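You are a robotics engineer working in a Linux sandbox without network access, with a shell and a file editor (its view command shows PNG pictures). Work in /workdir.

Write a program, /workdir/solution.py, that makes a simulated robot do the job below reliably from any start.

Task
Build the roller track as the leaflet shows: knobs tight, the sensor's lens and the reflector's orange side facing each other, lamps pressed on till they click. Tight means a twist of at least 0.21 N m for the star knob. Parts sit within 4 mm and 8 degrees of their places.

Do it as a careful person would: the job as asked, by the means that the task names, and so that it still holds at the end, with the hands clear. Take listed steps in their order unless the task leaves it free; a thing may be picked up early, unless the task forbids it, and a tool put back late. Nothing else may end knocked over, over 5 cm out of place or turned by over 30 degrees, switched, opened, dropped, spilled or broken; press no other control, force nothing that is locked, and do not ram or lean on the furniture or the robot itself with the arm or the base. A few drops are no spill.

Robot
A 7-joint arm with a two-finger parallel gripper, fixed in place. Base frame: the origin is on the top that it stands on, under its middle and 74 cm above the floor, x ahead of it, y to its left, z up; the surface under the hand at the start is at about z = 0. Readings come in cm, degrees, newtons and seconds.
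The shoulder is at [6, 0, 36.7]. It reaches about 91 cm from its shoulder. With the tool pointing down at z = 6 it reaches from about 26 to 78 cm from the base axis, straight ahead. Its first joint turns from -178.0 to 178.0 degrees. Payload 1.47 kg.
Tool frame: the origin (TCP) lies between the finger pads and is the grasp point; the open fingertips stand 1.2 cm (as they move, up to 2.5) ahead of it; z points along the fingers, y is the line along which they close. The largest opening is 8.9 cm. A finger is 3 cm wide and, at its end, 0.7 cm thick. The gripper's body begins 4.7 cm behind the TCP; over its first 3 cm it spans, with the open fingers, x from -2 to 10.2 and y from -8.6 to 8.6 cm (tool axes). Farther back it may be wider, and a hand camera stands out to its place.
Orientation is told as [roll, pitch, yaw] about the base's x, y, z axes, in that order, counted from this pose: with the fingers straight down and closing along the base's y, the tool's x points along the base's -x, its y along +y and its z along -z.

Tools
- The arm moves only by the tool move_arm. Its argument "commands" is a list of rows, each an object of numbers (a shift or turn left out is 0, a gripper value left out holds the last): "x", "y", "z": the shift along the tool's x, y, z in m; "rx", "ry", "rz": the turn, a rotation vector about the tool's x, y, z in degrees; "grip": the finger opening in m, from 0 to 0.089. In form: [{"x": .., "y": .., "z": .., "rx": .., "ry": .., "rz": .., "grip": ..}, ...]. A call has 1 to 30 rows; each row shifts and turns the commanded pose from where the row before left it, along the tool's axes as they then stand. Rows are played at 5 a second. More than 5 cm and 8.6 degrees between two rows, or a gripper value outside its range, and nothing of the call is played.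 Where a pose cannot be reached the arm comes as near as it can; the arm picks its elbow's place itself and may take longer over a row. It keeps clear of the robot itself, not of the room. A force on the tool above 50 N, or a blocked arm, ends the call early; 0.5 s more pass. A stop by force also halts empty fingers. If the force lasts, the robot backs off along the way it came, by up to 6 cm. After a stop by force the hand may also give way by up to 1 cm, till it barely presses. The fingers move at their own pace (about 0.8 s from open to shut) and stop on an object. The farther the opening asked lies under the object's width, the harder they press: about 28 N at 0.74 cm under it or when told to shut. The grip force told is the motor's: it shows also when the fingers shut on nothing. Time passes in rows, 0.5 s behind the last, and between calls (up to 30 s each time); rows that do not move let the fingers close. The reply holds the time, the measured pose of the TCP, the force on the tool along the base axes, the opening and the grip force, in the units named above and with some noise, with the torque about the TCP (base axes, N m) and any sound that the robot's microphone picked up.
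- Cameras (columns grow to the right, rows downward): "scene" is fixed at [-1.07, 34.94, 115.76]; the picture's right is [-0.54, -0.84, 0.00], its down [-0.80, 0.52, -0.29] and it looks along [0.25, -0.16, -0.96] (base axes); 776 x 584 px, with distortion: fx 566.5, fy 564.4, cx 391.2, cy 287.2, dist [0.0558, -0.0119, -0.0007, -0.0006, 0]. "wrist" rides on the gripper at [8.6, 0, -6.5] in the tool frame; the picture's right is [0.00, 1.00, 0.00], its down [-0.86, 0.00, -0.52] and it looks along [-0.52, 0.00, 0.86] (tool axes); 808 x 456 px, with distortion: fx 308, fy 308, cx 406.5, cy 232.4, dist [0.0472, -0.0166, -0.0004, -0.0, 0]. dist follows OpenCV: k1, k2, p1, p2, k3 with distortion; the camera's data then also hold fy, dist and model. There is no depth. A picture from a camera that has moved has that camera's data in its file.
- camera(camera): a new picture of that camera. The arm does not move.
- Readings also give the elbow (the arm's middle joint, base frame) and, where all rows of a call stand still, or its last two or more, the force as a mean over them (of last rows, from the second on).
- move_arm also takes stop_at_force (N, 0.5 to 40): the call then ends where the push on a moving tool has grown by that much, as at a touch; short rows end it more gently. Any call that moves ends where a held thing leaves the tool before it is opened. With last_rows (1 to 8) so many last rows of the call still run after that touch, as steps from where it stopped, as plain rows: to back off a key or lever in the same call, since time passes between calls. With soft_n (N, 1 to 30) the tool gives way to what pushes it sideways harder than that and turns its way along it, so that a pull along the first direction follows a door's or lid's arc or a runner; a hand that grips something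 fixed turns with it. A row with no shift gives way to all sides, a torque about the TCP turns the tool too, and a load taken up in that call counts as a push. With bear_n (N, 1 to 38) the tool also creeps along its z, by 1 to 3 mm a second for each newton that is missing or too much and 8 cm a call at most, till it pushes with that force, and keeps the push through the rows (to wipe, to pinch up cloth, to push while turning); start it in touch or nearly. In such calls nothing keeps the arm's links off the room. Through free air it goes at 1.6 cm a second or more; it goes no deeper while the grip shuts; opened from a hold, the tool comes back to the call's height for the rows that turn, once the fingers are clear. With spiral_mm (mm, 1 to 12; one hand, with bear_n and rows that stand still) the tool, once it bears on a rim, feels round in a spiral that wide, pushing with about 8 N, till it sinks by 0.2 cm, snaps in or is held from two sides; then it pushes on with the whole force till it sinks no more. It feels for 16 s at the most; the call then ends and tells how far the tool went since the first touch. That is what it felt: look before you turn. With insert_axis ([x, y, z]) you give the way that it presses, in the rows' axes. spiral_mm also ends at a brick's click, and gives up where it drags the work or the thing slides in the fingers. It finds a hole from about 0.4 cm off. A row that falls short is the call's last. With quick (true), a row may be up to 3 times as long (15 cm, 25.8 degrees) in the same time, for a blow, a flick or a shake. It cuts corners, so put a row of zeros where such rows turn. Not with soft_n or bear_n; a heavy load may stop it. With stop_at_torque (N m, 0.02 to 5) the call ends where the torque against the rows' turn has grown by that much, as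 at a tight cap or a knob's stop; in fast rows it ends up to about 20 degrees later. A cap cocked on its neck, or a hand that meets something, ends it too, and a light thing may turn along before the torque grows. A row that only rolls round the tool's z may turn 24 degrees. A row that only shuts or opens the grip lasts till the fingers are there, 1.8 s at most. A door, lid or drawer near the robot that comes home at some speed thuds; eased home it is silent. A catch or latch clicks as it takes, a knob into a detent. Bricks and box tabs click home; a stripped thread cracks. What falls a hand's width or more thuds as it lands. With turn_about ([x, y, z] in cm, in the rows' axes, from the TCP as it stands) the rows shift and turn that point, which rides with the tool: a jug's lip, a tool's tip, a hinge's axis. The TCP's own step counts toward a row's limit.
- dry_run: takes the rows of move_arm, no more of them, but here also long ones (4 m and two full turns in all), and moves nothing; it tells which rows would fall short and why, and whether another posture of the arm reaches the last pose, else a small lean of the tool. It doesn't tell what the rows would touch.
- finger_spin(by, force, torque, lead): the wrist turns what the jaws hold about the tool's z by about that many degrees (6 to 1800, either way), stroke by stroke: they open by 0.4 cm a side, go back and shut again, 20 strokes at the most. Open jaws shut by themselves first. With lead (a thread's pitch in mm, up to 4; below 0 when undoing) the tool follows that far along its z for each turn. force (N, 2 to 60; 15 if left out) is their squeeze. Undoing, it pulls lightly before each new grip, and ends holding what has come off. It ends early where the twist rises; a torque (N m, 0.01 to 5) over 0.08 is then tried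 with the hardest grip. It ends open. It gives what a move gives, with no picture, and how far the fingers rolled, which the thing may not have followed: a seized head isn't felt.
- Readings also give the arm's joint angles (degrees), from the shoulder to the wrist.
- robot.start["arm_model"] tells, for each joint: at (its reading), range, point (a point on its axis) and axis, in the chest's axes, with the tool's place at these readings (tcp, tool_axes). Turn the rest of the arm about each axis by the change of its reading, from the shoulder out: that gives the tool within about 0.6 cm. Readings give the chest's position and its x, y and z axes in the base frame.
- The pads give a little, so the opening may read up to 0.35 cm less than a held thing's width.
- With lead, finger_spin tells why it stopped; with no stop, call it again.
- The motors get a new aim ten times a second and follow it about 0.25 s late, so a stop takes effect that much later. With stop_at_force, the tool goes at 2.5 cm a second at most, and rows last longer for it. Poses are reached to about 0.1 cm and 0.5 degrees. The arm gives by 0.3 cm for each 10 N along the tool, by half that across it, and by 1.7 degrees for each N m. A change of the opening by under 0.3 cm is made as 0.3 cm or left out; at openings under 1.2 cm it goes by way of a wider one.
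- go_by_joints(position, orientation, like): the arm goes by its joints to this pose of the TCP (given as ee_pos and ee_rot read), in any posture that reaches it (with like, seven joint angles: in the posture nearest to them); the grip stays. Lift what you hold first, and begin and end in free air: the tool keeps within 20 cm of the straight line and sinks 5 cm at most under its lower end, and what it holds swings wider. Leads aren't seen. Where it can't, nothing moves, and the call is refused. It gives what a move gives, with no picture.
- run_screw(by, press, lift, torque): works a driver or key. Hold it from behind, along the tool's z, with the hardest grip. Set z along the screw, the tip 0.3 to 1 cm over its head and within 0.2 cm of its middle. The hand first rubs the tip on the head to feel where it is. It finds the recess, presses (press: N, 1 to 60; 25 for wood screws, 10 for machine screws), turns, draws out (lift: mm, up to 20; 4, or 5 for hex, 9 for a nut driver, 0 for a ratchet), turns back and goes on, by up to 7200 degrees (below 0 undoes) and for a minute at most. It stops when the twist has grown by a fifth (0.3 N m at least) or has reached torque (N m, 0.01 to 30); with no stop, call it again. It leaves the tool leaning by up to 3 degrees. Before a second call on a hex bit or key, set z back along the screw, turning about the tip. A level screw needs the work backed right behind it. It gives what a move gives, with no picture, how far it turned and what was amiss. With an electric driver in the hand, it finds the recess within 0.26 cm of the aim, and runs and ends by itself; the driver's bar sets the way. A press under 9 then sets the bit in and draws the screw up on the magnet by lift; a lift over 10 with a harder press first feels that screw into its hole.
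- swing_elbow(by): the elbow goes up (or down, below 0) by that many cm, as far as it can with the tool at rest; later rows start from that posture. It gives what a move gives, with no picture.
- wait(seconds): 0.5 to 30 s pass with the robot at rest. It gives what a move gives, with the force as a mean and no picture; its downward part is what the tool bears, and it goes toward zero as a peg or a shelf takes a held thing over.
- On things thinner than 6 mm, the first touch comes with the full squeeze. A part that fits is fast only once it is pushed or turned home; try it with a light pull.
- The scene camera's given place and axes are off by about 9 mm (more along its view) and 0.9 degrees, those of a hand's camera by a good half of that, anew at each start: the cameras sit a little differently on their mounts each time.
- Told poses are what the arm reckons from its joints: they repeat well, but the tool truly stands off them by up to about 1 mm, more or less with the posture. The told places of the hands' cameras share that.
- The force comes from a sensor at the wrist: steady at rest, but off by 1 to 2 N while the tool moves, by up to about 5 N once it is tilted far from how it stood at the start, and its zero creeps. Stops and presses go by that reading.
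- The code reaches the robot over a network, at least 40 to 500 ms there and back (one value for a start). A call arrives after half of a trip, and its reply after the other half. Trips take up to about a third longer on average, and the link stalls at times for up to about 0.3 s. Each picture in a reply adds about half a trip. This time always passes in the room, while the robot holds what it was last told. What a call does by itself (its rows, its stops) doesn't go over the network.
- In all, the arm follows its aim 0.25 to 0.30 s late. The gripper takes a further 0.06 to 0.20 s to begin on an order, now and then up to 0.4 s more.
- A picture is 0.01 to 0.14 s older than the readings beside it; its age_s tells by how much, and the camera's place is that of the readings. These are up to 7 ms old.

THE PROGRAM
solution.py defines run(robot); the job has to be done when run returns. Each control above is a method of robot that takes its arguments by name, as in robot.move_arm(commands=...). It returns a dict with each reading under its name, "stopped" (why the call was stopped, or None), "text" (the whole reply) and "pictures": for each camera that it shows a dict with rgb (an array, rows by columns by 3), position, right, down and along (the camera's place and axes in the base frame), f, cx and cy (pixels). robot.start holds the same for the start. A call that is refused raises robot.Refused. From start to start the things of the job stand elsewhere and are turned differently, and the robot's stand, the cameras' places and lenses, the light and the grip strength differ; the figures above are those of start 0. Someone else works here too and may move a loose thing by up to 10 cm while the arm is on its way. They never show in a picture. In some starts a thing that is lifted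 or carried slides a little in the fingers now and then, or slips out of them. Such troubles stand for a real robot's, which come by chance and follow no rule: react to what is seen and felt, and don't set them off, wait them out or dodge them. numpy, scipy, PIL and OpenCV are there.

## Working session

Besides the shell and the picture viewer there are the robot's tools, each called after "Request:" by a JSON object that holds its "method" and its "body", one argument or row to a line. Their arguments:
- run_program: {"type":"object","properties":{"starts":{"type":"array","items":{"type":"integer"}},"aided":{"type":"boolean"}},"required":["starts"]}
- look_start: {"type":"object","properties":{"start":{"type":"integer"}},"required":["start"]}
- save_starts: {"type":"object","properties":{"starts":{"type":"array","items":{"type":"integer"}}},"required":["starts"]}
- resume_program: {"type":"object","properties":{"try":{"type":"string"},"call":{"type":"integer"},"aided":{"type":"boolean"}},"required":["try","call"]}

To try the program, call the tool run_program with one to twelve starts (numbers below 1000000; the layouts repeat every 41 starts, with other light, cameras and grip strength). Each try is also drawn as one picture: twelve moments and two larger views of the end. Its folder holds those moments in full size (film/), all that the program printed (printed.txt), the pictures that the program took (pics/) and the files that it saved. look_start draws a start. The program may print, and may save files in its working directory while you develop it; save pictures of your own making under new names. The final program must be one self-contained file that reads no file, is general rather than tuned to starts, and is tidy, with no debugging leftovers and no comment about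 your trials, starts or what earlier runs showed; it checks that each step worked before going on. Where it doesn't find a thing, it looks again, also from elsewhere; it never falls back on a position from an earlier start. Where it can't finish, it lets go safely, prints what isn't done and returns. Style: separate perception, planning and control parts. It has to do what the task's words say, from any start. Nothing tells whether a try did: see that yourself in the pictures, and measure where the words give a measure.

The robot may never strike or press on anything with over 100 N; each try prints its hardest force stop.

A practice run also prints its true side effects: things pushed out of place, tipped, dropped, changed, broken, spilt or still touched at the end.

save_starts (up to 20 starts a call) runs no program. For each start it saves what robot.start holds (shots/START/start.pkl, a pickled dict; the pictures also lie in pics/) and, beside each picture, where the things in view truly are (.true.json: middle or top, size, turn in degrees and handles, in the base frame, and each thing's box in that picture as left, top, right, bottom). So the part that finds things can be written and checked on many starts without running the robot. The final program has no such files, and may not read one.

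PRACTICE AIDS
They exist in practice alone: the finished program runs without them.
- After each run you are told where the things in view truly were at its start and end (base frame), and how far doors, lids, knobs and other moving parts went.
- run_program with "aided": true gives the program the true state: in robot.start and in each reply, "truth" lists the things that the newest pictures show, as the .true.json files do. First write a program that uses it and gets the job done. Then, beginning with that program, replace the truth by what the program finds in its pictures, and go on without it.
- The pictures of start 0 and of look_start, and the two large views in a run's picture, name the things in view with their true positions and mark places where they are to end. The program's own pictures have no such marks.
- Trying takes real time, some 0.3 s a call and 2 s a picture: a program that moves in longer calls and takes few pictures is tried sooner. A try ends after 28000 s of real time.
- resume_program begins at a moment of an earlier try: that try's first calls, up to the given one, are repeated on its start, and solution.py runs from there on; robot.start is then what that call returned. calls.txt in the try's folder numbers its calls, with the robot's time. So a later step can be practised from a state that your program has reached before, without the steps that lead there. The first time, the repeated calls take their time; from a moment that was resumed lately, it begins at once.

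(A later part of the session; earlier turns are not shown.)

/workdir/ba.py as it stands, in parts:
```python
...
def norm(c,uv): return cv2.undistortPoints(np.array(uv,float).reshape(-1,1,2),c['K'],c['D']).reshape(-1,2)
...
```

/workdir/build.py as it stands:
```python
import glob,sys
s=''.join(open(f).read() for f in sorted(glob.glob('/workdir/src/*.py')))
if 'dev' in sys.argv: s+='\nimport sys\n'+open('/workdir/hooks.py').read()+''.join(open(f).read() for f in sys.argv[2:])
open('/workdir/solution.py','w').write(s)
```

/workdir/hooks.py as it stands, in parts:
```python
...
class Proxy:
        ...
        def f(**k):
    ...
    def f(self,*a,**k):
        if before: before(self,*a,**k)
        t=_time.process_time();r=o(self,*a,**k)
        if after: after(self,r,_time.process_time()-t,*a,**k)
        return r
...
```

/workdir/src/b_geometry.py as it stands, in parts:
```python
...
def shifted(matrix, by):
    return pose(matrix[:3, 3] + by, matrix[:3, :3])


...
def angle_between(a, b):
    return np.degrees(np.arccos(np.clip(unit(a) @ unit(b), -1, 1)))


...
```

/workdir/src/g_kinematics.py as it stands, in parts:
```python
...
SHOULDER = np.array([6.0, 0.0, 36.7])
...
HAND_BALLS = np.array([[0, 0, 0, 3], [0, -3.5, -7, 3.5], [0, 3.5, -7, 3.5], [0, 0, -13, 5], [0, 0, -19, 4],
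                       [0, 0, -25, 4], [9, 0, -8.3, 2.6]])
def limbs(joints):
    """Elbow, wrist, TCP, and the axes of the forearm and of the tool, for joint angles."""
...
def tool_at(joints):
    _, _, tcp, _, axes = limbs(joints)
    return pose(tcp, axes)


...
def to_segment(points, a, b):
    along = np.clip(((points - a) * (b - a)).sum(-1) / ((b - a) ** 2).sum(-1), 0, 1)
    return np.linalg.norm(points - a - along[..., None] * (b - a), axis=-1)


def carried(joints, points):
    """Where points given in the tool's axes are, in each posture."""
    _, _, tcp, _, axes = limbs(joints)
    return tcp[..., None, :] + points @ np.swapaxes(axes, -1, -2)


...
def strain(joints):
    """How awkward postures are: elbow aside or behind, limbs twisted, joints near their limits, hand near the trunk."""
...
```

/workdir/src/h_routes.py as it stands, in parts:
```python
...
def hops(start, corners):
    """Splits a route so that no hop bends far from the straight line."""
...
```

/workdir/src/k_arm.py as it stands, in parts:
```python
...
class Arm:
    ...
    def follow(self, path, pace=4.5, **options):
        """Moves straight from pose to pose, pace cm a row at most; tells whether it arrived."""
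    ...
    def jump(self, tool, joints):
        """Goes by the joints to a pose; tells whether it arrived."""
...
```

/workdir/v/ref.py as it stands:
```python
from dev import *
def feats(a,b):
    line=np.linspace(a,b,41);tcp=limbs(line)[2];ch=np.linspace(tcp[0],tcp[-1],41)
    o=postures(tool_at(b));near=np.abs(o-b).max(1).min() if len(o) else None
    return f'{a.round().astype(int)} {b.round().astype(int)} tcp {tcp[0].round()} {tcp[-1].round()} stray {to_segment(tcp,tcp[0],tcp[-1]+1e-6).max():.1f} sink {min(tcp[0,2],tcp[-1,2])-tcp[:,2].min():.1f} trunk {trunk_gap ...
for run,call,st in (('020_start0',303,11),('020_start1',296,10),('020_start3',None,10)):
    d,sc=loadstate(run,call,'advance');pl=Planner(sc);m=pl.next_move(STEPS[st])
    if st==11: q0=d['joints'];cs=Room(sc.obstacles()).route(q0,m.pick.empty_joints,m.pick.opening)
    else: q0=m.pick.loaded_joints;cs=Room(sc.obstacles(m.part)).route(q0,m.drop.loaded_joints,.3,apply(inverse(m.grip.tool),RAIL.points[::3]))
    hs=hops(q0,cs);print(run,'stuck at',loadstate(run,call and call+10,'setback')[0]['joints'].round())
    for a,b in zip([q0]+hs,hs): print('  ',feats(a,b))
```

```bash
cd /workdir && cat > v/hops2.py <<'EOF'
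exec(open('v/hops.py').read().split("if __name__")[0])
H=[h for h in H if not h['stopped'] or h['refusal']]
def row(h): return f"{h['a'].round().astype(int)} {h['b'].round().astype(int)} {h['c'].round().astype(int) if not h['refusal'] else ''} tcp {tool_at(h['b'])[:3,3].round()} st {h['stray']:.0f} sk {h['sink']:.0f} tr {h['trunk']:.1f} {h['tb']:.1f} room {h['room']:.0f}/J{h['jr']+1} dq {h['dq']:.0f}"
def rate(name,f,bins,S=H):
    v=np.array([f(h) for h in S]);r=np.array([bool(h['refusal']) for h in S]);o=np.array([not h['refusal'] and h['off']>15 for h in S])
    print(name,' | '.join(f'{a}..{b}: {r[m].sum()},{o[m].sum()}/{m.sum()}' for a,b in zip(bins,bins[1:]) for m in [(v>=a)&(v<b)]))
rate('stray',lambda h:h['stray'],[0,4,8,12,15,18,21,30]);rate('sink',lambda h:h['sink'],[0,1,2,3,4,5,6,8,30])
S=[h for h in H if h['sink']<3.5 and h['stray']<15]
rate('trunk',lambda h:h['trunk'],[0,2,3,4,5,6,8,10,50],S);rate('room',lambda h:h['room'],[0,4,6,8,12,20,200],S);rate('dq',lambda h:h['dq'],[0,30,60,90,120,160,200,400],S)
rate('J4',lambda h:h['b'][3],[-5,20,40,100,140,150,160,165,170,175,181],S);rate('|J6|',lambda h:abs(h['b'][5]),[0,3,6,10,20,60,100,130,150,180],S);rate('|J2|',lambda h:abs(h['b'][1]),[0,3,6,10,20,60,120],S)
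print('REF');[print(row(h)) for h in S if h['refusal']]
EOF
./py v/hops2.py | cut -c1-250
```

```text
stray 0..4: 44,67/2636 | 4..8: 23,36/605 | 8..12: 5,3/163 | 12..15: 2,3/80 | 15..18: 0,0/33 | 18..21: 1,0/26 | 21..30: 0,0/21
sink 0..1: 69,107/3446 | 1..2: 3,1/55 | 2..3: 3,1/29 | 3..4: 0,0/16 | 4..5: 0,0/6 | 5..6: 0,0/7 | 6..8: 0,0/3 | 8..30: 0,0/2
trunk 0..2: 4,0/11 | 2..3: 6,0/67 | 3..4: 5,1/86 | 4..5: 3,1/87 | 5..6: 4,4/84 | 6..8: 6,3/171 | 8..10: 3,4/200 | 10..50: 43,96/2757
room 0..4: 2,0/33 | 4..6: 6,0/49 | 6..8: 3,1/52 | 8..12: 2,3/138 | 12..20: 8,14/442 | 20..200: 53,91/2749
dq 0..30: 24,33/1808 | 30..60: 36,62/948 | 60..90: 9,7/384 | 90..120: 2,6/172 | 120..160: 1,1/87 | 160..200: 1,0/43 | 200..400: 1,0/21
J4 -5..20: 0,0/13 | 20..40: 2,1/30 | 40..100: 15,21/585 | 100..140: 24,56/1666 | 140..150: 9,17/479 | 150..160: 11,10/386 | 160..165: 0,3/123 | 165..170: 4,1/105 | 170..175: 3,0/55 | 175..181: 6,0/21
|J6| 0..3: 1,1/88 | 3..6: 3,6/100 | 6..10: 3,1/118 | 10..20: 4,15/300 | 20..60: 21,42/1321 | 60..100: 20,33/1234 | 100..130: 10,9/223 | 130..150: 5,0/56 | 150..180: 7,2/23
|J2| 0..3: 1,12/217 | 3..6: 1,0/187 | 6..10: 3,3/286 | 10..20: 12,4/622 | 20..60: 41,33/1800 | 60..120: 16,57/351
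REF
[-69 -24  -4 137  23  65  19] [-73 -42  12 132 -24  45  25]  tcp [ 22. -39.  58.] st 3 sk 0 tr 25.8 30.9 room 49/J4 dq 47
[-95 -28  56 147  20  78 -41] [-66 -69  29 136  -1  68 -85]  tcp [ 29. -17.  57.] st 5 sk 0 tr 11.4 20.3 room 45/J4 dq 44
[  96   40 -136  154 -160  -67  -84] [  15   22  -83  154 -155  -53 -111]  tcp [13. -9. 18.] st 1 sk 0 tr 2.2 2.4 room 20/J5 dq 80
[-120   64  120  126   38   86  -62] [-81  20  78 155  51 146 -42]  tcp [16. 10. 52.] st 6 sk 2 tr 2.7 2.7 room 26/J4 dq 61
[-33  32  61 131  64 150 -72] [  -9   -2   57   98   49  175 -122]  tcp [10. 17. 66.] st 1 sk 0 tr 4.4 4.4 room 3/J6 dq 50
[ 28 -21  21 176  62 -36 -19] [ 20 -43  26 177 132 -27 -30]  tcp [31. -2. 26.] st 3 sk 0 tr 2.0 2.0 room 4/J4 dq 69
[ 12   7  44 154 155 -52 112] [-23 -16  53 168 130 -54 112]  tcp [ 23. -14.  28.] st 2 sk 0 tr 2.4 3.2 room 13/J4 dq 35
[  18   -7   13  102 -167   22 -105] [  30   -4   37  114 -151   78  -64]  tcp [37. 49. 77.] st 4 sk 0 tr 27.4 32.5 room 24/J5 dq 57
[ -86  -59   65  133 -108    6  -30] [ -81  -73   15  135 -115   20  -21]  tcp [ 22. -20.  84.] st 6 sk 0 tr 20.0 23.7 room 43/J2 dq 50
[ -86  -59   65  133 -108    6  -30] [ -85  -82   53  140 -105   10  -33]  tcp [ 48. -12.  62.] st 1 sk 0 tr 17.9 17.9 room 34/J2 dq 23
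[  4 -34  -1 148  21  -6  58] [ -3 -69  -5 143  26   5  27]  tcp [34. -9. 80.] st 3 sk 0 tr 23.9 25.9 room 38/J4 dq 35
[ 10  -8 -19 108 105 -59  58] [ -6 -54  -7 116  86  -6  37]  tcp [ 29. -20.  92.] st 6 sk 0 tr 19.2 25.5 room 62/J2 dq 53
[ -7 -38 -13 143  59  24  24] [-11 -33 -28 177  44  30  56]  tcp [32. -7. 18.] st 4 sk 0 tr 12.4 12.4 room 4/J4 dq 33
[ 76 -14   8  98  33 -12  75] [ 53 -54  -7 101  41  21  86]  tcp [ 22.  10. 104.] st 6 sk 0 tr 26.0 29.9 room 62/J2 dq 40
[-50 -11 -22  98  14 100  52] [-79 -17 -43  54  27  86  24]  tcp [-13. -32.  91.] st 9 sk 0 tr 27.6 32.6 room 57/J4 dq 43
[-90 -12 -16  66  24 126  92] [-65  14  18  67  71  37  52]  tcp [ 57. -47.  79.] st 6 sk 0 tr 20.2 30.8 room 70/J4 dq 89
[-90 -12 -16  66  24 126  92] [-85 -25 -18  54  15 125 101]  tcp [  3. -19.  81.] st 1 sk 0 tr 20.1 20.1 room 53/J6 dq 14
[ 101   -7  -55  153  -97   76 -158] [ 40 -57   0 151 -17 111 134]  tcp [18.  0. 38.] st 6 sk 0 tr 3.9 3.9 room 30/J4 dq 292
[ 51 -36 -87  88  30  82 -51] [ 79 -86 -60 100  45  70 -14]  tcp [ 42. -19.  77.] st 5 sk 0 tr 33.1 33.1 room 30/J2 dq 51
[ 30 -12 -36 146 -80  95 -64] [ 20  21 -54 148 -64 109 -34]  tcp [ 10. -30.  39.] st 3 sk 2 tr 16.8 16.8 room 33/J4 dq 33
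[ 59 -36 -51 158  88  28 115] [ 68 -40 -42 177  41  40 129]  tcp [16. 24. 22.] st 4 sk 0 tr 6.9 6.9 room 4/J4 dq 47
[-128  -26  -51  173   22   -2    8] [-120  -19  -59  165   25  -22   23]  tcp [-37.   3.  25.] st 1 sk 0 tr 14.8 16.5 room 16/J4 dq 20
[  -5   17  -63   71 -118   18  -40] [   8   39 -100  109 -126   54  -82]  tcp [ 14. -59.  72.] st 8 sk 1 tr 27.7 31.2 room 49/J5 dq 42
[-36 -23 -70  75  62 135  59] [-39   7 -83 122  91 157  50]  tcp [ 11. -29.  63.] st 2 sk 0 tr 14.7 14.7 room 21/J6 dq 47
[ -46   96  152  169  -44   86 -105] [-64  87 140 156 -26  95 -86]  tcp [13. 17. 35.] st 1 sk 0 tr 2.1 2.1 room 25/J4 dq 19
[-112   21  122  158   28   75  -97] [-104   30  118  165   32   67  -96]  tcp [15. 21. 24.] st 0 sk 0 tr 9.6 9.6 room 16/J4 dq 9
[  89    8 -118   68 -143  -46   12] [  85  -52  -96   55 -105  -27   35]  tcp [ 51. -45.  84.] st 6 sk 0 tr 19.6 22.4 room 58/J4 dq 60
[-72 -34  -8 153  10  70 -93] [ -75  -28  -54  123    6   89 -126]  tcp [-11. -27.  39.] st 4 sk 0 tr 14.2 23.4 room 49/J7 dq 46
[-37 -17  -8 140 -25 125 127] [-13  -9 -13 135 -39 165  97]  tcp [ 10. -12.  56.] st 2 sk 0 tr 3.7 3.7 room 13/J6 dq 40
[ 29  -5  45 142 -96 104 -25] [  5  24  53 155 -69 161 -53]  tcp [31.  4. 45.] st 5 sk 2 tr 6.5 6.5 room 17/J6 dq 57
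[ 90 -32  -2 134  38   0 -55] [ 81 -46   9 112  49 -39 -46]  tcp [ 15.  18. 102.] st 6 sk 0 tr 22.3 22.3 room 56/J6 dq 38
[-42  56 143 154 -22  91  -3] [-39  48 128 157 -15  99 -22]  tcp [ 5. 10. 27.] st 1 sk 0 tr 1.9 1.9 room 24/J4 dq 19
[ -35   -6   50   94   67  113 -136] [-51  32  15  81  90 107 -92]  tcp [ 63. -15.  57.] st 8 sk 0 tr 26.1 29.6 room 71/J6 dq 45
[ -46   22  -33   88  -30  159 -121] [ -43   15  -35   79  -49  172 -125]  tcp [  7. -23.  65.] st 1 sk 0 tr 5.4 5.4 room 6/J6 dq 18
[ 36 -33 -38  73 -57 109  36] [ 42 -48 -57  72 -72  77  15]  tcp [ 21. -58.  74.] st 1 sk 0 tr 29.0 33.1 room 68/J2 dq 32
[ 37 -18 -62 129  46 128  35] [ 81 -17 -56 148  84 131  57]  tcp [16. 26. 57.] st 3 sk 0 tr 14.7 17.4 room 33/J4 dq 43
[ 20 -32 -78 135 -17  75   8] [ 86 -95 -40 165 -38 104 -36]  tcp [20.  8. 29.] st 7 sk 0 tr 4.0 4.0 room 16/J4 dq 66
[ 31 -66 -86 117 -26  90  23] [  21  -62 -119  145   14  111   61]  tcp [16. -8. 34.] st 5 sk 2 tr 4.8 4.8 room 36/J4 dq 41
[ 36 -86 -94  85 -42  61  30] [   4  -51  -96  115 -124  -13   57]  tcp [  9. -57.  44.] st 14 sk 0 tr 23.2 23.2 room 51/J5 dq 82
[-118  -70   84  121   10  134  131] [-107  -72   89  123   -4  146  124]  tcp [22.  4. 41.] st 0 sk 0 tr 1.9 2.8 room 32/J6 dq 14
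[-126  -43   53  131   46  110    2] [-115  -29   61  132   34  138   15]  tcp [25. -1. 41.] st 2 sk 0 tr 5.0 5.0 room 40/J6 dq 27
[-87  -3  72  68   7  73 128] [-70 -46  90  59 -33 106 110]  tcp [41. 29. 71.] st 4 sk 0 tr 26.7 26.7 room 62/J4 dq 43
[-102   76  147  169   70   31  116] [-88  89 163 176  57   5 100]  tcp [15. 30. 54.] st 1 sk 0 tr 8.3 8.3 room 5/J4 dq 26
[-13   3 -65 109  89  95  74] [-13  -6 -77 127 146  95  86]  tcp [ 17. -53.  68.] st 4 sk 0 tr 31.5 31.5 room 29/J5 dq 57
[-144  -30  102  128  -30  138  142] [-122  -37  100  134  -23  139  127]  tcp [16. -8. 46.] st 1 sk 0 tr 1.9 1.9 room 39/J6 dq 22
[-134  -35   85  148  -51  155  126] [-131  -51   88  139  -66  158  133]  tcp [20. -6. 61.] st 1 sk 0 tr 5.8 9.7 room 20/J6 dq 16
[-92 -16  50 165 129 -24   8] [-82 -18  52 175 123 -48   4]  tcp [  1. -23.  27.] st 1 sk 0 tr 1.9 1.9 room 6/J4 dq 24
[-10 -51 -24 164  80 -58  -5] [-13 -53 -24 176  91 -54 -10]  tcp [ 12. -31.  32.] st 0 sk 0 tr 5.5 5.5 room 5/J4 dq 12
[-18 -50 -20  20  37 -39  40] [-22 -57 -71  29  42  -4  64]  tcp [-70.   6.  85.] st 3 sk 0 tr 22.5 26.9 room 32/J4 dq 51
[  92   68 -105  124    6   80   29] [ 104   80 -134  118   -8  109    8]  tcp [23. -2. 57.] st 2 sk 0 tr 17.9 17.9 room 38/J2 dq 30
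[-38 -13 -83  42 -41  12  29] [-45 -12 -90  28 -29  -7  23]  tcp [-16.  -3. 124.] st 2 sk 0 tr 26.7 26.7 room 31/J4 dq 19
[-38 -13 -83  42 -41  12  29] [ -37  -23 -104   49  -43   11   34]  tcp [-49. -12. 104.] st 1 sk 0 tr 28.7 28.7 room 52/J4 dq 21
[-38 -13 -83  42 -41  12  29] [-50 -18 -88  42 -41  12  42]  tcp [-38.  -8. 114.] st 1 sk 0 tr 28.9 28.9 room 45/J4 dq 13
[-37 -26 -56 159  17  22  37] [-89 -38  -6 156  31  62  54]  tcp [ 14. -29.  32.] st 1 sk 0 tr 16.6 16.6 room 25/J4 dq 52
[-172   73  111  153   74  -52  -48] [-121   92  123  171   45  -86  -68]  tcp [ 37. -25.  40.] st 4 sk 0 tr 3.1 3.1 room 9/J6 dq 51
[ 12  19  73 140 103 -32 -32] [102  16 -24 123   3  43 -52]  tcp [17. 47. 19.] st 6 sk 1 tr 16.4 32.0 room 58/J4 dq 100
[ -13   36  -65  160   81  -32 -166] [ -21   43  -78  174  106  -29 -152]  tcp [-24.  -6.  31.] st 3 sk 0 tr 6.1 6.1 room 7/J4 dq 24
[-56 -28   2 141  80 -80  82] [-50 -16  -4 154  59 -91  98]  tcp [  6. -37.  60.] st 0 sk 0 tr 12.3 12.3 room 4/J6 dq 21
[ 50 -26  -9 130  92  47 -11] [-18 -91 -30 159 -21 102 116]  tcp [ 13. -13.  35.] st 10 sk 0 tr 3.3 3.3 room 22/J4 dq 127
[ 12 -35  -5 131   5 -31  -6] [ 34 -85 -18 149  -8 -21  24]  tcp [23. -7. 88.] st 3 sk 0 tr 22.2 22.2 room 31/J2 dq 50
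[ 98 -40 -77 141  22 103  40] [ 93 -41 -63 155  26 115  34]  tcp [ 4. 12. 41.] st 1 sk 0 tr 2.6 2.6 room 26/J4 dq 14
[-109  -42  -20  100  -22  -57  -30] [-95 -44 -17 103 -14 -46 -21]  tcp [ -5.  -5. 110.] st 0 sk 0 tr 20.6 21.8 room 49/J6 dq 14
[-77 -24  -7  97   0 -28 -35] [-74 -33   9  81 -27 -28 -33]  tcp [ 25.  -5. 116.] st 3 sk 0 tr 24.1 24.1 room 67/J6 dq 27
[-105  -31    5   89   12   28  -21] [-78 -54  23  99  29  72  35]  tcp [ 39. -11.  79.] st 7 sk 0 tr 30.9 33.2 room 62/J2 dq 57
[ 22   2 -88 140  37  33  12] [  75   66 -139  159 -132  -68    8]  tcp [ 24. -11.  28.] st 15 sk 0 tr 7.2 7.2 room 22/J4 dq 170
[  64   66 -167  140   12   73   96] [  54   64 -155  147  -54    2  129]  tcp [  8. -39.  67.] st 10 sk 0 tr 19.9 23.4 room 20/J3 dq 71
[-37  -9 -63 101 107  68 -22] [ 35  20 -96 126  74  66  -1]  tcp [ 45. -33.  33.] st 10 sk 0 tr 31.4 31.4 room 55/J4 dq 72
[-104  -33  -17   84  -98   42  143] [ -76  -39  -17  106 -129   65  111]  tcp [-20. -27.  97.] st 2 sk 0 tr 30.7 32.1 room 46/J5 dq 32
[-32 -17 -15 156  91   4 -44] [ 74 -57 -34 177 111 -59 -96]  tcp [29. -2. 24.] st 7 sk 0 tr 3.7 3.7 room 4/J4 dq 106
[-59 -30  37 105 -75 -17   5] [-71 -60  26 144 -23  27  17]  tcp [ 34. -27.  62.] st 7 sk 0 tr 24.4 26.8 room 37/J4 dq 52
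[ 67  34  -9  95 -11 103 146] [ 63  36 -25  80 -58 159 161]  tcp [37. 15. 55.] st 6 sk 0 tr 10.9 10.9 room 14/J7 dq 56
[-107  -22    1  154   15   88   40] [-69 -58  46 147  36  87  92]  tcp [32. -4. 32.] st 6 sk 0 tr 7.5 9.1 room 34/J4 dq 52
[ -70  -35   -3  108 -161  -70   14] [ -75  -35   -6  128 -156  -84    9]  tcp [ 19. -14.  48.] st 1 sk 0 tr 8.2 8.2 room 11/J6 dq 20
[-43 -22 -66 147 138 -59  90] [-84 -27 -66 144 138 -83 104]  tcp [-14.   6.  31.] st 2 sk 0 tr 7.5 7.5 room 12/J6 dq 41
```

```bash
cd /workdir && cat > v/hops3.py <<'EOF'
exec(open('v/hops2.py').read().split("rate('stray'")[0])
for h in H:
    line=np.linspace(h['a'],h['b'],21);e,w,t,fo,ax=limbs(line)
    pts=np.concatenate([SHOULDER+s*(e-SHOULDER) for s in (.5,1)]+[e+s*(w-e) for s in (.25,.5,.75,1)])
    h['pole']=np.linalg.norm(pts[:,:2]-(-11,17),axis=1).min();h['ex']=e[:,0].min();h['ez']=e[:,2].min()
    h['lean']=max(angle_between(ax[i][:,2],-Z) for i in (0,-1));h['z']=t[-1,2];h['strain']=strain(h['b'])
    hp=carried(line,HAND_BALLS[:,:3]);h['hpole']=(np.linalg.norm(hp[...,:2]-(-11,17),axis=-1)-HAND_BALLS[:,3]).min()
    h['fore']=(to_segment(hp[:,[0,1,2,6]],e[:,None],w[:,None])-HAND_BALLS[[0,1,2,6],3]).min()
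    h['wtrunk']=to_segment(w,SHOULDER,SHOULDER*(1,1,0)).min()
S=[h for h in H if h['lean']<65 and h['z']<48]
print(len(S),sum(bool(h['refusal']) for h in S),sum(not h['refusal'] and h['off']>15 for h in S))
for k,b in dict(pole=[0,8,10,12,14,16,20,100],ex=[-30,-15,-10,-5,0,5,50],trunk=[0,2,3,4,5,6,8,10,50],room=[0,4,6,8,12,20,200],strain=[0,3,6,9,12,16,30],stray=[0,4,8,12,15,18,30],sink=[0,1,3,5,20],fore=[0,8,10,12,14,16,40],wtrunk=[0,12,14,16,18,20,25,100],dq=[0,30,60,90,120,160,400]).items(): rate(k,lambda h:h[k],b,S)
rate('J4',lambda h:h['b'][3],[-5,20,40,100,140,150,160,165,170,173,175,181],S)
for h in S:
    if (h['refusal'] or h['off']>15): print('R' if h['refusal'] else 'o',row(h),f"pole {h['pole']:.0f} strain {h['strain']:.0f}")
EOF
./py v/hops3.py | sed 's/  */ /g' | cut -c1-200
```

```text
1618 17 8
pole 0..8: 0,0/1 | 8..10: 0,0/0 | 10..12: 1,0/21 | 12..14: 4,0/99 | 14..16: 1,0/121 | 16..20: 5,1/301 | 20..100: 6,7/1075
ex -30..-15: 0,0/64 | -15..-10: 1,1/127 | -10..-5: 2,0/151 | -5..0: 3,2/236 | 0..5: 3,3/332 | 5..50: 8,2/708
trunk 0..2: 2,0/10 | 2..3: 4,0/46 | 3..4: 1,1/72 | 4..5: 1,0/63 | 5..6: 0,2/61 | 6..8: 3,0/131 | 8..10: 2,0/157 | 10..50: 4,5/1078
room 0..4: 0,0/14 | 4..6: 2,0/28 | 6..8: 1,1/31 | 8..12: 1,0/86 | 12..20: 5,4/288 | 20..200: 8,3/1171
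strain 0..3: 4,2/917 | 3..6: 5,1/429 | 6..9: 6,1/147 | 9..12: 0,0/59 | 12..16: 1,1/43 | 16..30: 1,3/23
stray 0..4: 11,7/1279 | 4..8: 5,1/227 | 8..12: 0,0/48 | 12..15: 1,0/31 | 15..18: 0,0/10 | 18..30: 0,0/23
sink 0..1: 16,8/1553 | 1..3: 1,0/41 | 3..5: 0,0/14 | 5..20: 0,0/10
fore 0..8: 0,0/0 | 8..10: 0,0/7 | 10..12: 0,0/11 | 12..14: 2,1/122 | 14..16: 15,7/1471 | 16..40: 0,0/7
wtrunk 0..12: 0,0/0 | 12..14: 0,0/0 | 14..16: 2,0/16 | 16..18: 2,0/44 | 18..20: 2,0/76 | 20..25: 4,4/268 | 25..100: 7,4/1214
dq 0..30: 6,3/847 | 30..60: 5,3/354 | 60..90: 3,1/194 | 90..120: 2,1/90 | 120..160: 0,0/65 | 160..400: 1,0/68
J4 -5..20: 0,0/0 | 20..40: 0,0/1 | 40..100: 0,0/61 | 100..140: 3,2/733 | 140..150: 2,1/320 | 150..160: 5,4/283 | 160..165: 0,0/87 | 165..170: 4,1/78 | 170..173: 0,0/31 | 173..175: 1,0/10 | 175..181: 2
o [ 46 -47 -41 138 -8 80 -28] [ 81 -100 -26 160 -15 92 -36] [ 59 -90 -21 160 0 89 -56] tcp [16. 13. 40.] st 3 sk 0 tr 5.5 5.5 room 16/J2 dq 53 pole 28 strain 20
R [ 96 40 -136 154 -160 -67 -84] [ 15 22 -83 154 -155 -53 -111] tcp [13. -9. 18.] st 1 sk 0 tr 2.2 2.4 room 20/J5 dq 80 pole 19 strain 6
R [ 28 -21 21 176 62 -36 -19] [ 20 -43 26 177 132 -27 -30] tcp [31. -2. 26.] st 3 sk 0 tr 2.0 2.0 room 4/J4 dq 69 pole 18 strain 9
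R [ 12 7 44 154 155 -52 112] [-23 -16 53 168 130 -54 112] tcp [ 23. -14. 28.] st 2 sk 0 tr 2.4 3.2 room 13/J4 dq 35 pole 18 strain 4
o [ 49 -41 -38 115 141 -67 -6] [-52 1 73 131 148 -47 -70] [-31 1 52 131 149 -47 -71] tcp [40. 0. 27.] st 6 sk 0 tr 14.7 14.7 room 27/J5 dq 111 pole 19 strain 2
o [ 26 4 -147 130 95 21 30] [ 35 1 -162 143 81 29 47] [ 19 1 -146 143 82 29 46] tcp [-18. -40. 23.] st 1 sk 0 tr 24.8 24.8 room 13/J3 dq 16 pole 25 strain 4
o [-104 15 148 150 157 -42 -164] [-120 23 148 152 162 -52 -167] [-103 29 136 154 154 -55 -155] tcp [23. 4. 24.] st 0 sk 0 tr 3.5 3.5 room 8/J7 dq 16 pole 26 strain 9
R [-128 -26 -51 173 22 -2 8] [-120 -19 -59 165 25 -22 23] tcp [-37. 3. 25.] st 1 sk 0 tr 14.8 16.5 room 16/J4 dq 20 pole 14 strain 1
R [ -46 96 152 169 -44 86 -105] [-64 87 140 156 -26 95 -86] tcp [13. 17. 35.] st 1 sk 0 tr 2.1 2.1 room 25/J4 dq 19 pole 25 strain 18
R [-112 21 122 158 28 75 -97] [-104 30 118 165 32 67 -96] tcp [15. 21. 24.] st 0 sk 0 tr 9.6 9.6 room 16/J4 dq 9 pole 28 strain 3
R [-72 -34 -8 153 10 70 -93] [ -75 -28 -54 123 6 89 -126] tcp [-11. -27. 39.] st 4 sk 0 tr 14.2 23.4 room 49/J7 dq 46 pole 13 strain 2
o [ -3 -1 -138 116 13 105 28] [ 24 0 -143 101 -24 76 -13] [ 4 0 -123 101 -24 75 -13] tcp [-26. -39. 45.] st 4 sk 0 tr 21.6 33.3 room 32/J3 dq 41 pole 24 strain 3
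R [-42 56 143 154 -22 91 -3] [-39 48 128 157 -15 99 -22] tcp [ 5. 10. 27.] st 1 sk 0 tr 1.9 1.9 room 24/J4 dq 19 pole 20 strain 8
o [ 43 -77 -18 161 -42 54 50] [ 57 -97 -20 167 -71 80 3] [ 31 -90 -16 169 -56 57 -8] tcp [36. -2. 46.] st 1 sk 1 tr 14.6 14.6 room 14/J4 dq 47 pole 28 strain 16
R [ 20 -32 -78 135 -17 75 8] [ 86 -95 -40 165 -38 104 -36] tcp [20. 8. 29.] st 7 sk 0 tr 4.0 4.0 room 16/J4 dq 66 pole 24 strain 15
o [ 69 92 -102 164 65 55 29] [ 75 101 -112 154 82 55 48] [ 88 69 -113 157 56 25 63] tcp [ 38. -27. 38.] st 1 sk 0 tr 17.4 21.6 room 17/J2 dq 19 pole 23 strain 20
R [-92 -16 50 165 129 -24 8] [-82 -18 52 175 123 -48 4] tcp [ 1. -23. 27.] st 1 sk 0 tr 1.9 1.9 room 6/J4 dq 24 pole 23 strain 7
R [-37 -26 -56 159 17 22 37] [-89 -38 -6 156 31 62 54] tcp [ 14. -29. 32.] st 1 sk 0 tr 16.6 16.6 room 25/J4 dq 52 pole 12 strain 0
R [ 12 19 73 140 103 -32 -32] [102 16 -24 123 3 43 -52] tcp [17. 47. 19.] st 6 sk 1 tr 16.4 32.0 room 58/J4 dq 100 pole 17 strain 0
R [ 22 2 -88 140 37 33 12] [ 75 66 -139 159 -132 -68 8] tcp [ 24. -11. 28.] st 15 sk 0 tr 7.2 7.2 room 22/J4 dq 170 pole 23 strain 9
R [-32 -17 -15 156 91 4 -44] [ 74 -57 -34 177 111 -59 -96] tcp [29. -2. 24.] st 7 sk 0 tr 3.7 3.7 room 4/J4 dq 106 pole 19 strain 6
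o [-110 -31 34 154 17 65 -118] [-120 -95 49 160 8 81 -118] [-105 -79 42 160 -8 81 -99] tcp [ 3. -20. 40.] st 2 sk 0 tr 5.7 5.7 room 21/J2 dq 64 pole 24 strain 15
R [-107 -22 1 154 15 88 40] [-69 -58 46 147 36 87 92] tcp [32. -4. 32.] st 6 sk 0 tr 7.5 9.1 room 34/J4 dq 52 pole 14 strain 5
R [ -70 -35 -3 108 -161 -70 14] [ -75 -35 -6 128 -156 -84 9] tcp [ 19. -14. 48.] st 1 sk 0 tr 8.2 8.2 room 11/J6 dq 20 pole 13 strain 3
R [-43 -22 -66 147 138 -59 90] [-84 -27 -66 144 138 -83 104] tcp [-14. 6. 31.] st 2 sk 0 tr 7.5 7.5 room 12/J6 dq 41 pole 12 strain 4
```

```bash
cd /workdir && ./py v/ref.py | sed 's/  */ /g'; grep -n -B12 -m1 REFUSED runs/020_start1/log.txt | cut -c1-200;  grep -n -B12 -m1 REFUSED runs/020_start3/log.txt | cut -c1-200; grep -n -B3 -A12 -m1 REFUSED runs/020_start8/log.txt | cut -c1-200
```

```text
020_start0 stuck at [ 7. -4. -55. 166. 120. 37. -164.]
 [-21 23 0 123 0 35 -22] [ -5 10 -29 144 60 36 -93] tcp [ 51. -18. 13.] [ 42. -18. 14.] stray 0.5 sink 0.0 trunk 26.2 room 37 lean 27
 [ -5 10 -29 144 60 36 -93] [ 10 -4 -59 166 120 38 -164] tcp [ 42. -18. 14.] [ 34. -18. 14.] stray 0.7 sink 0.0 trunk 10.7 room 11 lean 50
 [ 10 -4 -59 166 120 38 -164] [ 13 20 -67 176 123 67 -171] tcp [ 34. -18. 14.] [ 27. -14. 9.] stray 0.8 sink 0.0 trunk 5.0 room 4 lean 50
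020_start1 stuck at [ 19. 12. -55. 141. -62. 2. -57.]
 [-30 12 -1 141 0 26 -32] [-28 8 -4 141 1 31 -32] tcp [ 41. -21. 12.] [ 41. -21. 15.] stray 0.0 sink 0.0 trunk 28.4 room 40 lean 0
 [-28 8 -4 141 1 31 -32] [ 0 -5 -17 148 -40 14 -59] tcp [ 41. -21. 15.] [ 50. -12. 24.] stray 1.7 sink 0.0 trunk 24.8 room 33 lean 27
 [ 0 -5 -17 148 -40 14 -59] [ 28 -18 -30 156 -82 -3 -87] tcp [ 50. -12. 24.] [48. 10. 29.] stray 2.4 sink 0.0 trunk 17.9 room 25 lean 42
 [ 28 -18 -30 156 -82 -3 -87] [ 54 2 -55 143 -116 -26 -97] tcp [48. 10. 29.] [43. 15. 22.] stray 1.8 sink 0.0 trunk 16.9 room 25 lean 31
 [ 54 2 -55 143 -116 -26 -97] [ 81 22 -79 131 -151 -49 -108] tcp [43. 15. 22.] [36. 8. 21.] stray 2.4 sink 1.5 trunk 16.7 room 24 lean 0
 [ 81 22 -79 131 -151 -49 -108] [ 110 36 -115 158 -135 -48 -134] tcp [36. 8. 21.] [25. 5. 18.] stray 0.7 sink 0.0 trunk 7.2 room 23 lean 0
020_start3 stuck at [ 22. -14. -28. 149. 70. -1. -34.]
 [-28 19 -1 131 1 30 -30] [-21 1 -9 139 0 40 -30] tcp [ 46. -22. 12.] [ 42. -20. 20.] stray 0.4 sink 0.0 trunk 29.6 room 42 lean 0
 [-21 1 -9 139 0 40 -30] [ 29 -14 -35 148 71 -2 -34] tcp [ 42. -20. 20.] [ 52. -11. 30.] stray 2.2 sink 0.0 trunk 21.4 room 33 lean 44
 [ 29 -14 -35 148 71 -2 -34] [ 79 -29 -60 158 142 -44 -39] tcp [ 52. -11. 30.] [25. 0. 18.] stray 2.4 sink 0.0 trunk 6.3 room 23 lean 0
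149-   526 #276    frame [-0.02  0.    0.01] [ 0.01 -0.02  0.06]
150-   529 #278    held score 0.93 shift [ 0.03  0.01 -0.02] turn [ 0.01 -0.12 -0.05] err [-0.    0.02 -0.05]
151-   529 #278    frame [-0.02  0.03  0.01] [ 0.02 -0.    0.01]
152-   532 #280    held score 0.92 shift [-0.    0.01 -0.02] turn [-0.01 -0.12 -0.05] err [0.03 0.01 0.06]
153-   532 #280    frame [-0.02  0.03  0.01] [ 0.01  0.01 -0.01]
154-   537 #282        move_arm {'stop_at_force': 7} [ 7.96 -6.21  9.66] w 0.27 F [-0.4, 1.1, 0.7] stopped in row 16: the force on the tool changed by as much as was asked; the commanded po [] [] 
155-   537 #282    lowered, above -0.01
156-   542 #285    refit leave guide rail score 0.96 moved [0.1  0.38] err [-0.    0.02  0.  ]
157-   542 #285  ADVANCE near guide rail
158-   542 #285   MOVE guide rail at [  3.  -32.    1.2] -> near guide rail lean 0,0 cost 0.3,0.4,1.9 op 2.1,2.1 ways 2
159-   548 #289    refit approach guide rail score 0.96 moved [0.02 0.14] err [ 0.06 -0.07 -0.  ]
160-   554 #291    grasped w 0.27
161:   562 #294     REFUSED go_by_joints it found no way there; nothing moved
137-   528 #248    frame [ 0.01 -0.02  0.01] [-0.01 -0.   -0.03]
138-   531 #250    held score 0.93 shift [ 0.02 -0.   -0.01] turn [-0.02 -0.14  0.01] err [-0.02  0.1   0.04]
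139-   531 #250    frame [-0.   -0.05  0.01] [-0.01  0.   -0.  ]
140-   535 #252    held score 0.91 shift [ 0.01 -0.    0.01] turn [0.   0.04 0.  ] err [0.05 0.1  0.06]
141-   535 #252    frame [ 0.   -0.07 -0.  ] [-0.    0.01  0.02]
142-   540 #254        move_arm {'stop_at_force': 7} [ 7.88 10.34  9.43] w 0.28 F [-0.2, -0.1, 0.5] stopped in row 15: the force on the tool changed by as much as was asked; the commanded po [] [] 
143-   540 #254    lowered, above 0.1
144-   546 #257    refit leave guide rail score 0.96 moved [0.12 0.19] err [ 0.07  0.07 -0.01]
145-   546 #257  ADVANCE near guide rail
146-   546 #257   MOVE guide rail at [  4.4 -32.7   1.2] -> near guide rail lean 0,0 cost 0.3,0.4,2.1 op 2.1,2.1 ways 2
147-   550 #260    refit approach guide rail score 0.95 moved [0.06 0.19] err [ 0.11  0.01 -0.01]
148-   557 #262    grasped w 0.28
149:   566 #266     REFUSED go_by_joints it found no way there; nothing moved
255-  1336 #449   MOVE star knob at [ 16.1 -28.    1.9] -> star knob 4 lean 0,0 cost 0.3,0.0,1.0 op 4.8,4.8 ways 2
256-  1343 #453    refit approach star knob score 0.59 moved [0.16 0.1 ] err [-0.01 -0.01 -0.06]
257-  1350 #455    grasped w 3.0
258:  1357 #458     REFUSED go_by_joints it found no way there; nothing moved
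259-  1357 #459     REFUSED go_by_joints it found no way there; nothing moved
260-  1357 #460     REFUSED go_by_joints it found no way there; nothing moved
261-  1357 #460  SETBACK the arm did not get through []
262-  1357 #460   set_down
263-  1360 #462    held score 0.66 shift [ 0.06 -0.    0.04] turn [ 0.03 -1.13  0.  ] err [ 0.01 -0.03 -0.03]
264-  1362 #464    held score 0.65 shift [ 0.02 -0.   -0.01] turn [ 0.03 -0.27 -0.  ] err [ 0.03 -0.04  0.01]
265-  1366 #466    held score 0.65 shift [ 0.01 -0.   -0.01] turn [-0.    0.04 -0.  ] err [ 0.08 -0.05 -0.07]
266-  1370 #468        move_arm {'stop_at_force': 7} [ 19.92 -28.     5.01] w 3.0 F [-0.6, 0.0, 0.5] stopped in row 9: the force on the tool changed by as much as was asked; the commanded pos [] [] 
267-  1370 #468    lowered, above -0.0
268-  1375 #471    refit leave star knob score 0.62 moved [0.17 0.07] err [ 0.17 -0.11 -0.06]
269-  1375 #471  ADVANCE star knob 4
270-  1375 #471   MOVE star knob at [ 20.1 -28.1   1.9] -> star knob 4 lean 0,0 cost 0.3,0.0,1.0 op 4.8,4.8 ways 2
```

```bash
cd /workdir && cat > probes/p_hops2.py <<'EOF'

def run(robot):
    np.set_printoptions(precision=0,suppress=True,linewidth=250)
    arm=Arm(robot);f=open('out.txt','w')
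    def go(b,like=True):
        b=np.array(b,float);a=arm.joints;arm.refusal=None;t=arm.reply['t'];ok=arm.jump(tool_at(b),b)
        print('REF' if arm.refusal else 'ok ',a,b,arm.joints,tool_at(b)[:3,3],round(arm.reply['t']-t,1),arm.stopped,file=f,flush=True);return ok
    held=arm.opening<1
    if held: arm.follow([shifted(arm.tool,9*Z)],.6)
    A=[-21,1,-9,139,0,40,-30];B=[29,-14,-35,148,71,-2,-34];C=np.array([79,-29,-60,158,142,-44,-39.])
    go(A);go(B);go(C)
    for s in (.2,.4,.6,.8,.9,1): go(B+(C-B)*s)
    go(B);go(A)
    for b in ([0,-5,-17,148,-40,14,-59],[28,-18,-30,156,-82,-3,-87],[54,2,-55,143,-116,-26,-97],[81,22,-79,131,-151,-49,-108],[110,36,-115,158,-135,-48,-134],[81,22,-79,131,-151,-49,-108],A): go(b)
EOF
python3 build.py dev probes/p_hops2.py
```

```text
(no output)
```

Request:
{"method": "run_program", "body": {
  "starts": [3],
  "aided": true
}}

```text
start 3: the program ran to its end; ended at 39 s after 19 calls; force stops 0; side effects: none; picture: runs/022_start3/film.png
truly, at the start (base frame, cm): steel roller middle [16.3, 40.1, 2.4], turned 3.0 degrees; steel roller middle [20.5, 40.3, 2.4], turned 3.0 degrees; steel roller middle [28.9, 40.7, 2.4], turned 3.0 degrees; steel roller middle [55.6, 39.3, 1.2], turned 0.0 degrees; steel roller middle [41.4, 41.3, 2.4], turned 3.0 degrees; steel roller middle [45.6, 41.5, 2.4], turned 3.0 degrees; brake roller middle [24.7, 40.5, 2.4], turned 3.0 degrees; brake roller middle [4.8, 38.1, 1.3], turned 9.0 degrees; end stop middle [49.0, 41.6, 4.3], turned 3.0 degrees; guide rail middle [36.4, -21.4, 1.2], turned 1.0 degrees; guide rail middle [36.9, -28.7, 1.2], turned 2.0 degrees; parcel sensor middle [20.2, -46.5, 4.0], turned -111.0 degrees; reflector middle [38.5, -39.7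, 5.2], turned -114.0 degrees; star knob middle [32.2, -47.6, 1.5], turned 142.0 degrees; star knob middle [33.6, -14.7, 1.5], turned -126.0 degrees; star knob middle [9.6, -32.0, 1.5], turned 140.0 degrees
truly, at the end (base frame, cm): steel roller middle [16.3, 40.1, 2.4], turned 3.0 degrees; steel roller middle [20.5, 40.3, 2.4], turned 3.0 degrees; steel roller middle [28.9, 40.7, 2.4], turned 3.0 degrees; steel roller middle [55.6, 39.3, 1.2], turned 0.0 degrees; steel roller middle [41.4, 41.3, 2.4], turned 3.0 degrees; steel roller middle [45.6, 41.5, 2.4], turned 3.0 degrees; brake roller middle [24.7, 40.5, 2.4], turned 3.0 degrees; brake roller middle [4.8, 38.1, 1.3], turned 9.0 degrees; end stop middle [49.0, 41.6, 4.3], turned 3.0 degrees; guide rail middle [36.4, -21.4, 1.2], turned 1.0 degrees; guide rail middle [36.9, -28.7, 1.2], turned 2.0 degrees; parcel sensor middle [20.2, -46.5, 4.0], turned -111.0 degrees; reflector middle [38.5, -39.7, 5.2], turned -114.0 degrees; star knob middle [32.2, -47.6, 1.5], turned 142.0 degrees; star knob middle [33.6, -14.7, 1.5], turned -126.0 degrees; star knob middle [9.6, -32.0, 1.5], turned 140.0 degrees
```

Request:
{"method": "resume_program", "body": {
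  "try": "020_start3",
  "call": 262,
  "aided": true
}}

```text
start 3: the program ran to its end; ended at 578 s after 20 calls; force stops 0; side effects: track guide is still touched; picture: runs/023_start3/film.png
truly, at the start (base frame, cm): steel roller middle [16.3, 40.1, 2.4], turned 3.0 degrees; steel roller middle [20.5, 40.3, 2.4], turned 3.0 degrees; steel roller middle [28.9, 40.7, 2.4], turned 3.0 degrees; steel roller middle [55.6, 39.3, 1.2], turned 0.0 degrees; steel roller middle [41.4, 41.3, 2.4], turned 3.0 degrees; steel roller middle [45.6, 41.5, 2.4], turned 3.0 degrees; brake roller middle [24.7, 40.5, 2.4], turned 3.0 degrees; brake roller middle [4.8, 38.1, 1.3], turned 9.0 degrees; end stop middle [49.0, 41.6, 4.3], turned 3.0 degrees; guide rail middle [36.4, -21.4, 1.2], turned 1.0 degrees; guide rail middle [36.9, -28.7, 1.2], turned 2.0 degrees; parcel sensor middle [20.2, -46.5, 4.0], turned -111.0 degrees; reflector middle [38.5, -39.7, 5.2], turned -114.0 degrees; star knob middle [32.2, -47.6, 1.5], turned 142.0 degrees; star knob middle [33.6, -14.7, 1.5], turned -126.0 degrees; star knob middle [9.6, -32.0, 1.5], turned 140.0 degrees
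truly, at the end (base frame, cm): steel roller middle [32.5, 8.0, 5.3], turned -90.0 degrees; steel roller middle [32.6, 17.3, 5.3], turned -90.0 degrees; steel roller middle [32.5, 21.8, 5.3], turned -90.0 degrees; steel roller middle [32.5, -1.2, 5.3], turned -90.0 degrees; steel roller middle [32.6, 12.7, 5.3], turned -90.0 degrees; steel roller middle [32.4, 3.4, 5.3], turned -90.0 degrees; brake roller middle [32.5, -5.7, 5.3], turned -90.0 degrees; brake roller middle [32.6, -10.4, 5.3], turned -90.0 degrees; end stop middle [32.5, -14.5, 6.5], turned -90.0 degrees; guide rail middle [42.0, 5.6, 7.4], turned 90.0 degrees; guide rail middle [23.4, 5.8, 16.5], turned -89.0 degrees; parcel sensor middle [20.2, -46.5, 4.0], turned -111.0 degrees; reflector middle [38.5, -39.7, 5.2], turned -114.0 degrees; star knob middle [32.2, -47.6, 1.5], turned 142.0 degrees; star knob middle [5.0, -43.8, 1.5], turned 30.0 degrees; star knob middle [9.6, -32.0, 1.5], turned 140.0 degrees
```

```bash
cd /workdir && sed 's/  */ /g' runs/022_start3/out.txt; echo; sed 's/  */ /g' runs/023_start3/out.txt
```

```text
ok [ 39. -8. -7. 124. -1. 64. -147.] [-21. 1. -9. 139. 0. 40. -30.] [ 2. 1. -32. 139. 1. 40. -31.] [ 42. -21. 20.] 3.7 None
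ok [ 2. 1. -32. 139. 1. 40. -31.] [ 29. -14. -35. 148. 71. -2. -34.] [ 29. -14. -35. 148. 72. -2. -35.] [ 52. -11. 30.] 2.4 None
ok [ 29. -14. -35. 148. 72. -2. -35.] [ 79. -29. -60. 158. 142. -44. -39.] [ 79. -29. -60. 158. 142. -44. -39.] [25. 0. 19.] 2.4 None
ok [ 79. -29. -60. 158. 142. -44. -39.] [ 39. -17. -40. 150. 85. -10. -35.] [ 38. -17. -39. 150. 84. -10. -34.] [ 50. -10. 29.] 2.3 None
ok [ 38. -17. -39. 150. 84. -10. -34.] [ 49. -20. -45. 152. 99. -19. -36.] [ 48. -20. -44. 152. 100. -18. -36.] [46. -9. 26.] 1.4 None
ok [ 48. -20. -44. 152. 100. -18. -36.] [ 59. -23. -50. 154. 114. -27. -37.] [ 58. -23. -49. 154. 114. -26. -37.] [40. -6. 23.] 1.4 None
ok [ 58. -23. -49. 154. 114. -26. -37.] [ 69. -26. -55. 156. 128. -36. -38.] [ 69. -26. -55. 156. 128. -35. -38.] [33. -3. 20.] 1.3 None
ok [ 69. -26. -55. 156. 128. -35. -38.] [ 74. -28. -58. 157. 135. -40. -38.] [ 73. -27. -57. 157. 136. -39. -40.] [29. -1. 19.] 1.2 None
ok [ 73. -27. -57. 157. 136. -39. -40.] [ 79. -29. -60. 158. 142. -44. -39.] [ 78. -29. -59. 158. 142. -44. -39.] [25. 0. 19.] 1.3 None
ok [ 78. -29. -59. 158. 142. -44. -39.] [ 29. -14. -35. 148. 71. -2. -34.] [ 28. -14. -34. 148. 70. -1. -34.] [ 52. -11. 30.] 2.4 None
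ok [ 28. -14. -34. 148. 70. -1. -34.] [-21. 1. -9. 139. 0. 40. -30.] [-10. 1. -20. 139. 0. 40. -30.] [ 42. -21. 20.] 2.4 None
ok [-10. 1. -20. 139. 0. 40. -30.] [ 0. -5. -17. 148. -40. 14. -59.] [ -4. -5. -13. 148. -40. 14. -59.] [ 50. -12. 24.] 2.0 None
ok [ -4. -5. -13. 148. -40. 14. -59.] [ 28. -18. -30. 156. -82. -3. -87.] [ 27. -18. -29. 156. -81. -4. -88.] [48. 10. 29.] 2.7 None
ok [ 27. -18. -29. 156. -81. -4. -88.] [ 54. 2. -55. 143. -116. -26. -97.] [ 43. 2. -44. 143. -117. -26. -96.] [43. 15. 22.] 1.7 None
ok [ 43. 2. -44. 143. -117. -26. -96.] [ 81. 22. -79. 131. -151. -49. -108.] [ 80. 20. -77. 131. -153. -48. -106.] [35. 8. 21.] 1.8 None
ok [ 80. 20. -77. 131. -153. -48. -106.] [ 110. 36. -115. 158. -135. -48. -134.] [ 111. 36. -115. 158. -135. -48. -134.] [25. 5. 19.] 1.8 None
ok [ 111. 36. -115. 158. -135. -48. -134.] [ 81. 22. -79. 131. -151. -49. -108.] [ 80. 21. -77. 131. -153. -49. -106.] [35. 8. 21.] 2.5 None
ok [ 80. 21. -77. 131. -153. -49. -106.] [-21. 1. -9. 139. 0. 40. -30.] [-15. 1. -15. 139. 0. 40. -30.] [ 42. -21. 20.] 4.1 None

ok [-36. 18. -0. 132. 0. 29. -38.] [-21. 1. -9. 139. 0. 40. -30.] [-31. 1. 1. 139. -0. 40. -30.] [ 42. -21. 20.] 1.5 None
ok [-31. 1. 1. 139. -0. 40. -30.] [ 29. -14. -35. 148. 71. -2. -34.] [ 27. -14. -34. 148. 72. -2. -34.] [ 52. -11. 30.] 2.8 None
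REF [ 27. -14. -34. 148. 72. -2. -34.] [ 79. -29. -60. 158. 142. -44. -39.] [ 27. -14. -34. 148. 72. -2. -34.] [25. 0. 19.] 0.0 None
ok [ 27. -14. -34. 148. 72. -2. -34.] [ 39. -17. -40. 150. 85. -10. -35.] [ 37. -17. -38. 151. 80. -10. -30.] [ 50. -10. 29.] 1.7 None
ok [ 37. -17. -38. 151. 80. -10. -30.] [ 49. -20. -45. 152. 99. -19. -36.] [ 49. -20. -45. 151. 102. -19. -38.] [46. -9. 26.] 1.5 None
ok [ 49. -20. -45. 151. 102. -19. -38.] [ 59. -23. -50. 154. 114. -27. -37.] [ 58. -23. -49. 154. 114. -26. -38.] [40. -6. 23.] 1.3 None
ok [ 58. -23. -49. 154. 114. -26. -38.] [ 69. -26. -55. 156. 128. -36. -38.] [ 68. -25. -54. 156. 128. -35. -39.] [33. -3. 20.] 1.3 None
ok [ 68. -25. -54. 156. 128. -35. -39.] [ 74. -28. -58. 157. 135. -40. -38.] [ 73. -27. -57. 157. 136. -39. -40.] [29. -1. 19.] 1.2 None
ok [ 73. -27. -57. 157. 136. -39. -40.] [ 79. -29. -60. 158. 142. -44. -39.] [ 79. -29. -59. 158. 142. -44. -39.] [25. 0. 19.] 1.2 None
REF [ 79. -29. -59. 158. 142. -44. -39.] [ 29. -14. -35. 148. 71. -2. -34.] [ 79. -29. -59. 158. 142. -44. -39.] [ 52. -11. 30.] 0.0 None
REF [ 79. -29. -59. 158. 142. -44. -39.] [-21. 1. -9. 139. 0. 40. -30.] [ 79. -29. -59. 158. 142. -44. -39.] [ 42. -21. 20.] 0.0 None
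REF [ 79. -29. -59. 158. 142. -44. -39.] [ 0. -5. -17. 148. -40. 14. -59.] [ 79. -29. -59. 158. 142. -44. -39.] [ 50. -12. 24.] 0.0 None
REF [ 79. -29. -59. 158. 142. -44. -39.] [ 28. -18. -30. 156. -82. -3. -87.] [ 79. -29. -59. 158. 142. -44. -39.] [48. 10. 29.] 0.0 None
REF [ 79. -29. -59. 158. 142. -44. -39.] [ 54. 2. -55. 143. -116. -26. -97.] [ 79. -29. -59. 158. 142. -44. -39.] [43. 15. 22.] 0.0 None
REF [ 79. -29. -59. 158. 142. -44. -39.] [ 81. 22. -79. 131. -151. -49. -108.] [ 79. -29. -59. 158. 142. -44. -39.] [35. 8. 21.] 0.0 None
REF [ 79. -29. -59. 158. 142. -44. -39.] [ 110. 36. -115. 158. -135. -48. -134.] [ 79. -29. -59. 158. 142. -44. -39.] [25. 5. 19.] 0.0 None
REF [ 79. -29. -59. 158. 142. -44. -39.] [ 81. 22. -79. 131. -151. -49. -108.] [ 79. -29. -59. 158. 142. -44. -39.] [35. 8. 21.] 0.0 None
REF [ 79. -29. -59. 158. 142. -44. -39.] [-21. 1. -9. 139. 0. 40. -30.] [ 79. -29. -59. 158. 142. -44. -39.] [ 42. -21. 20.] 0.0 None
```

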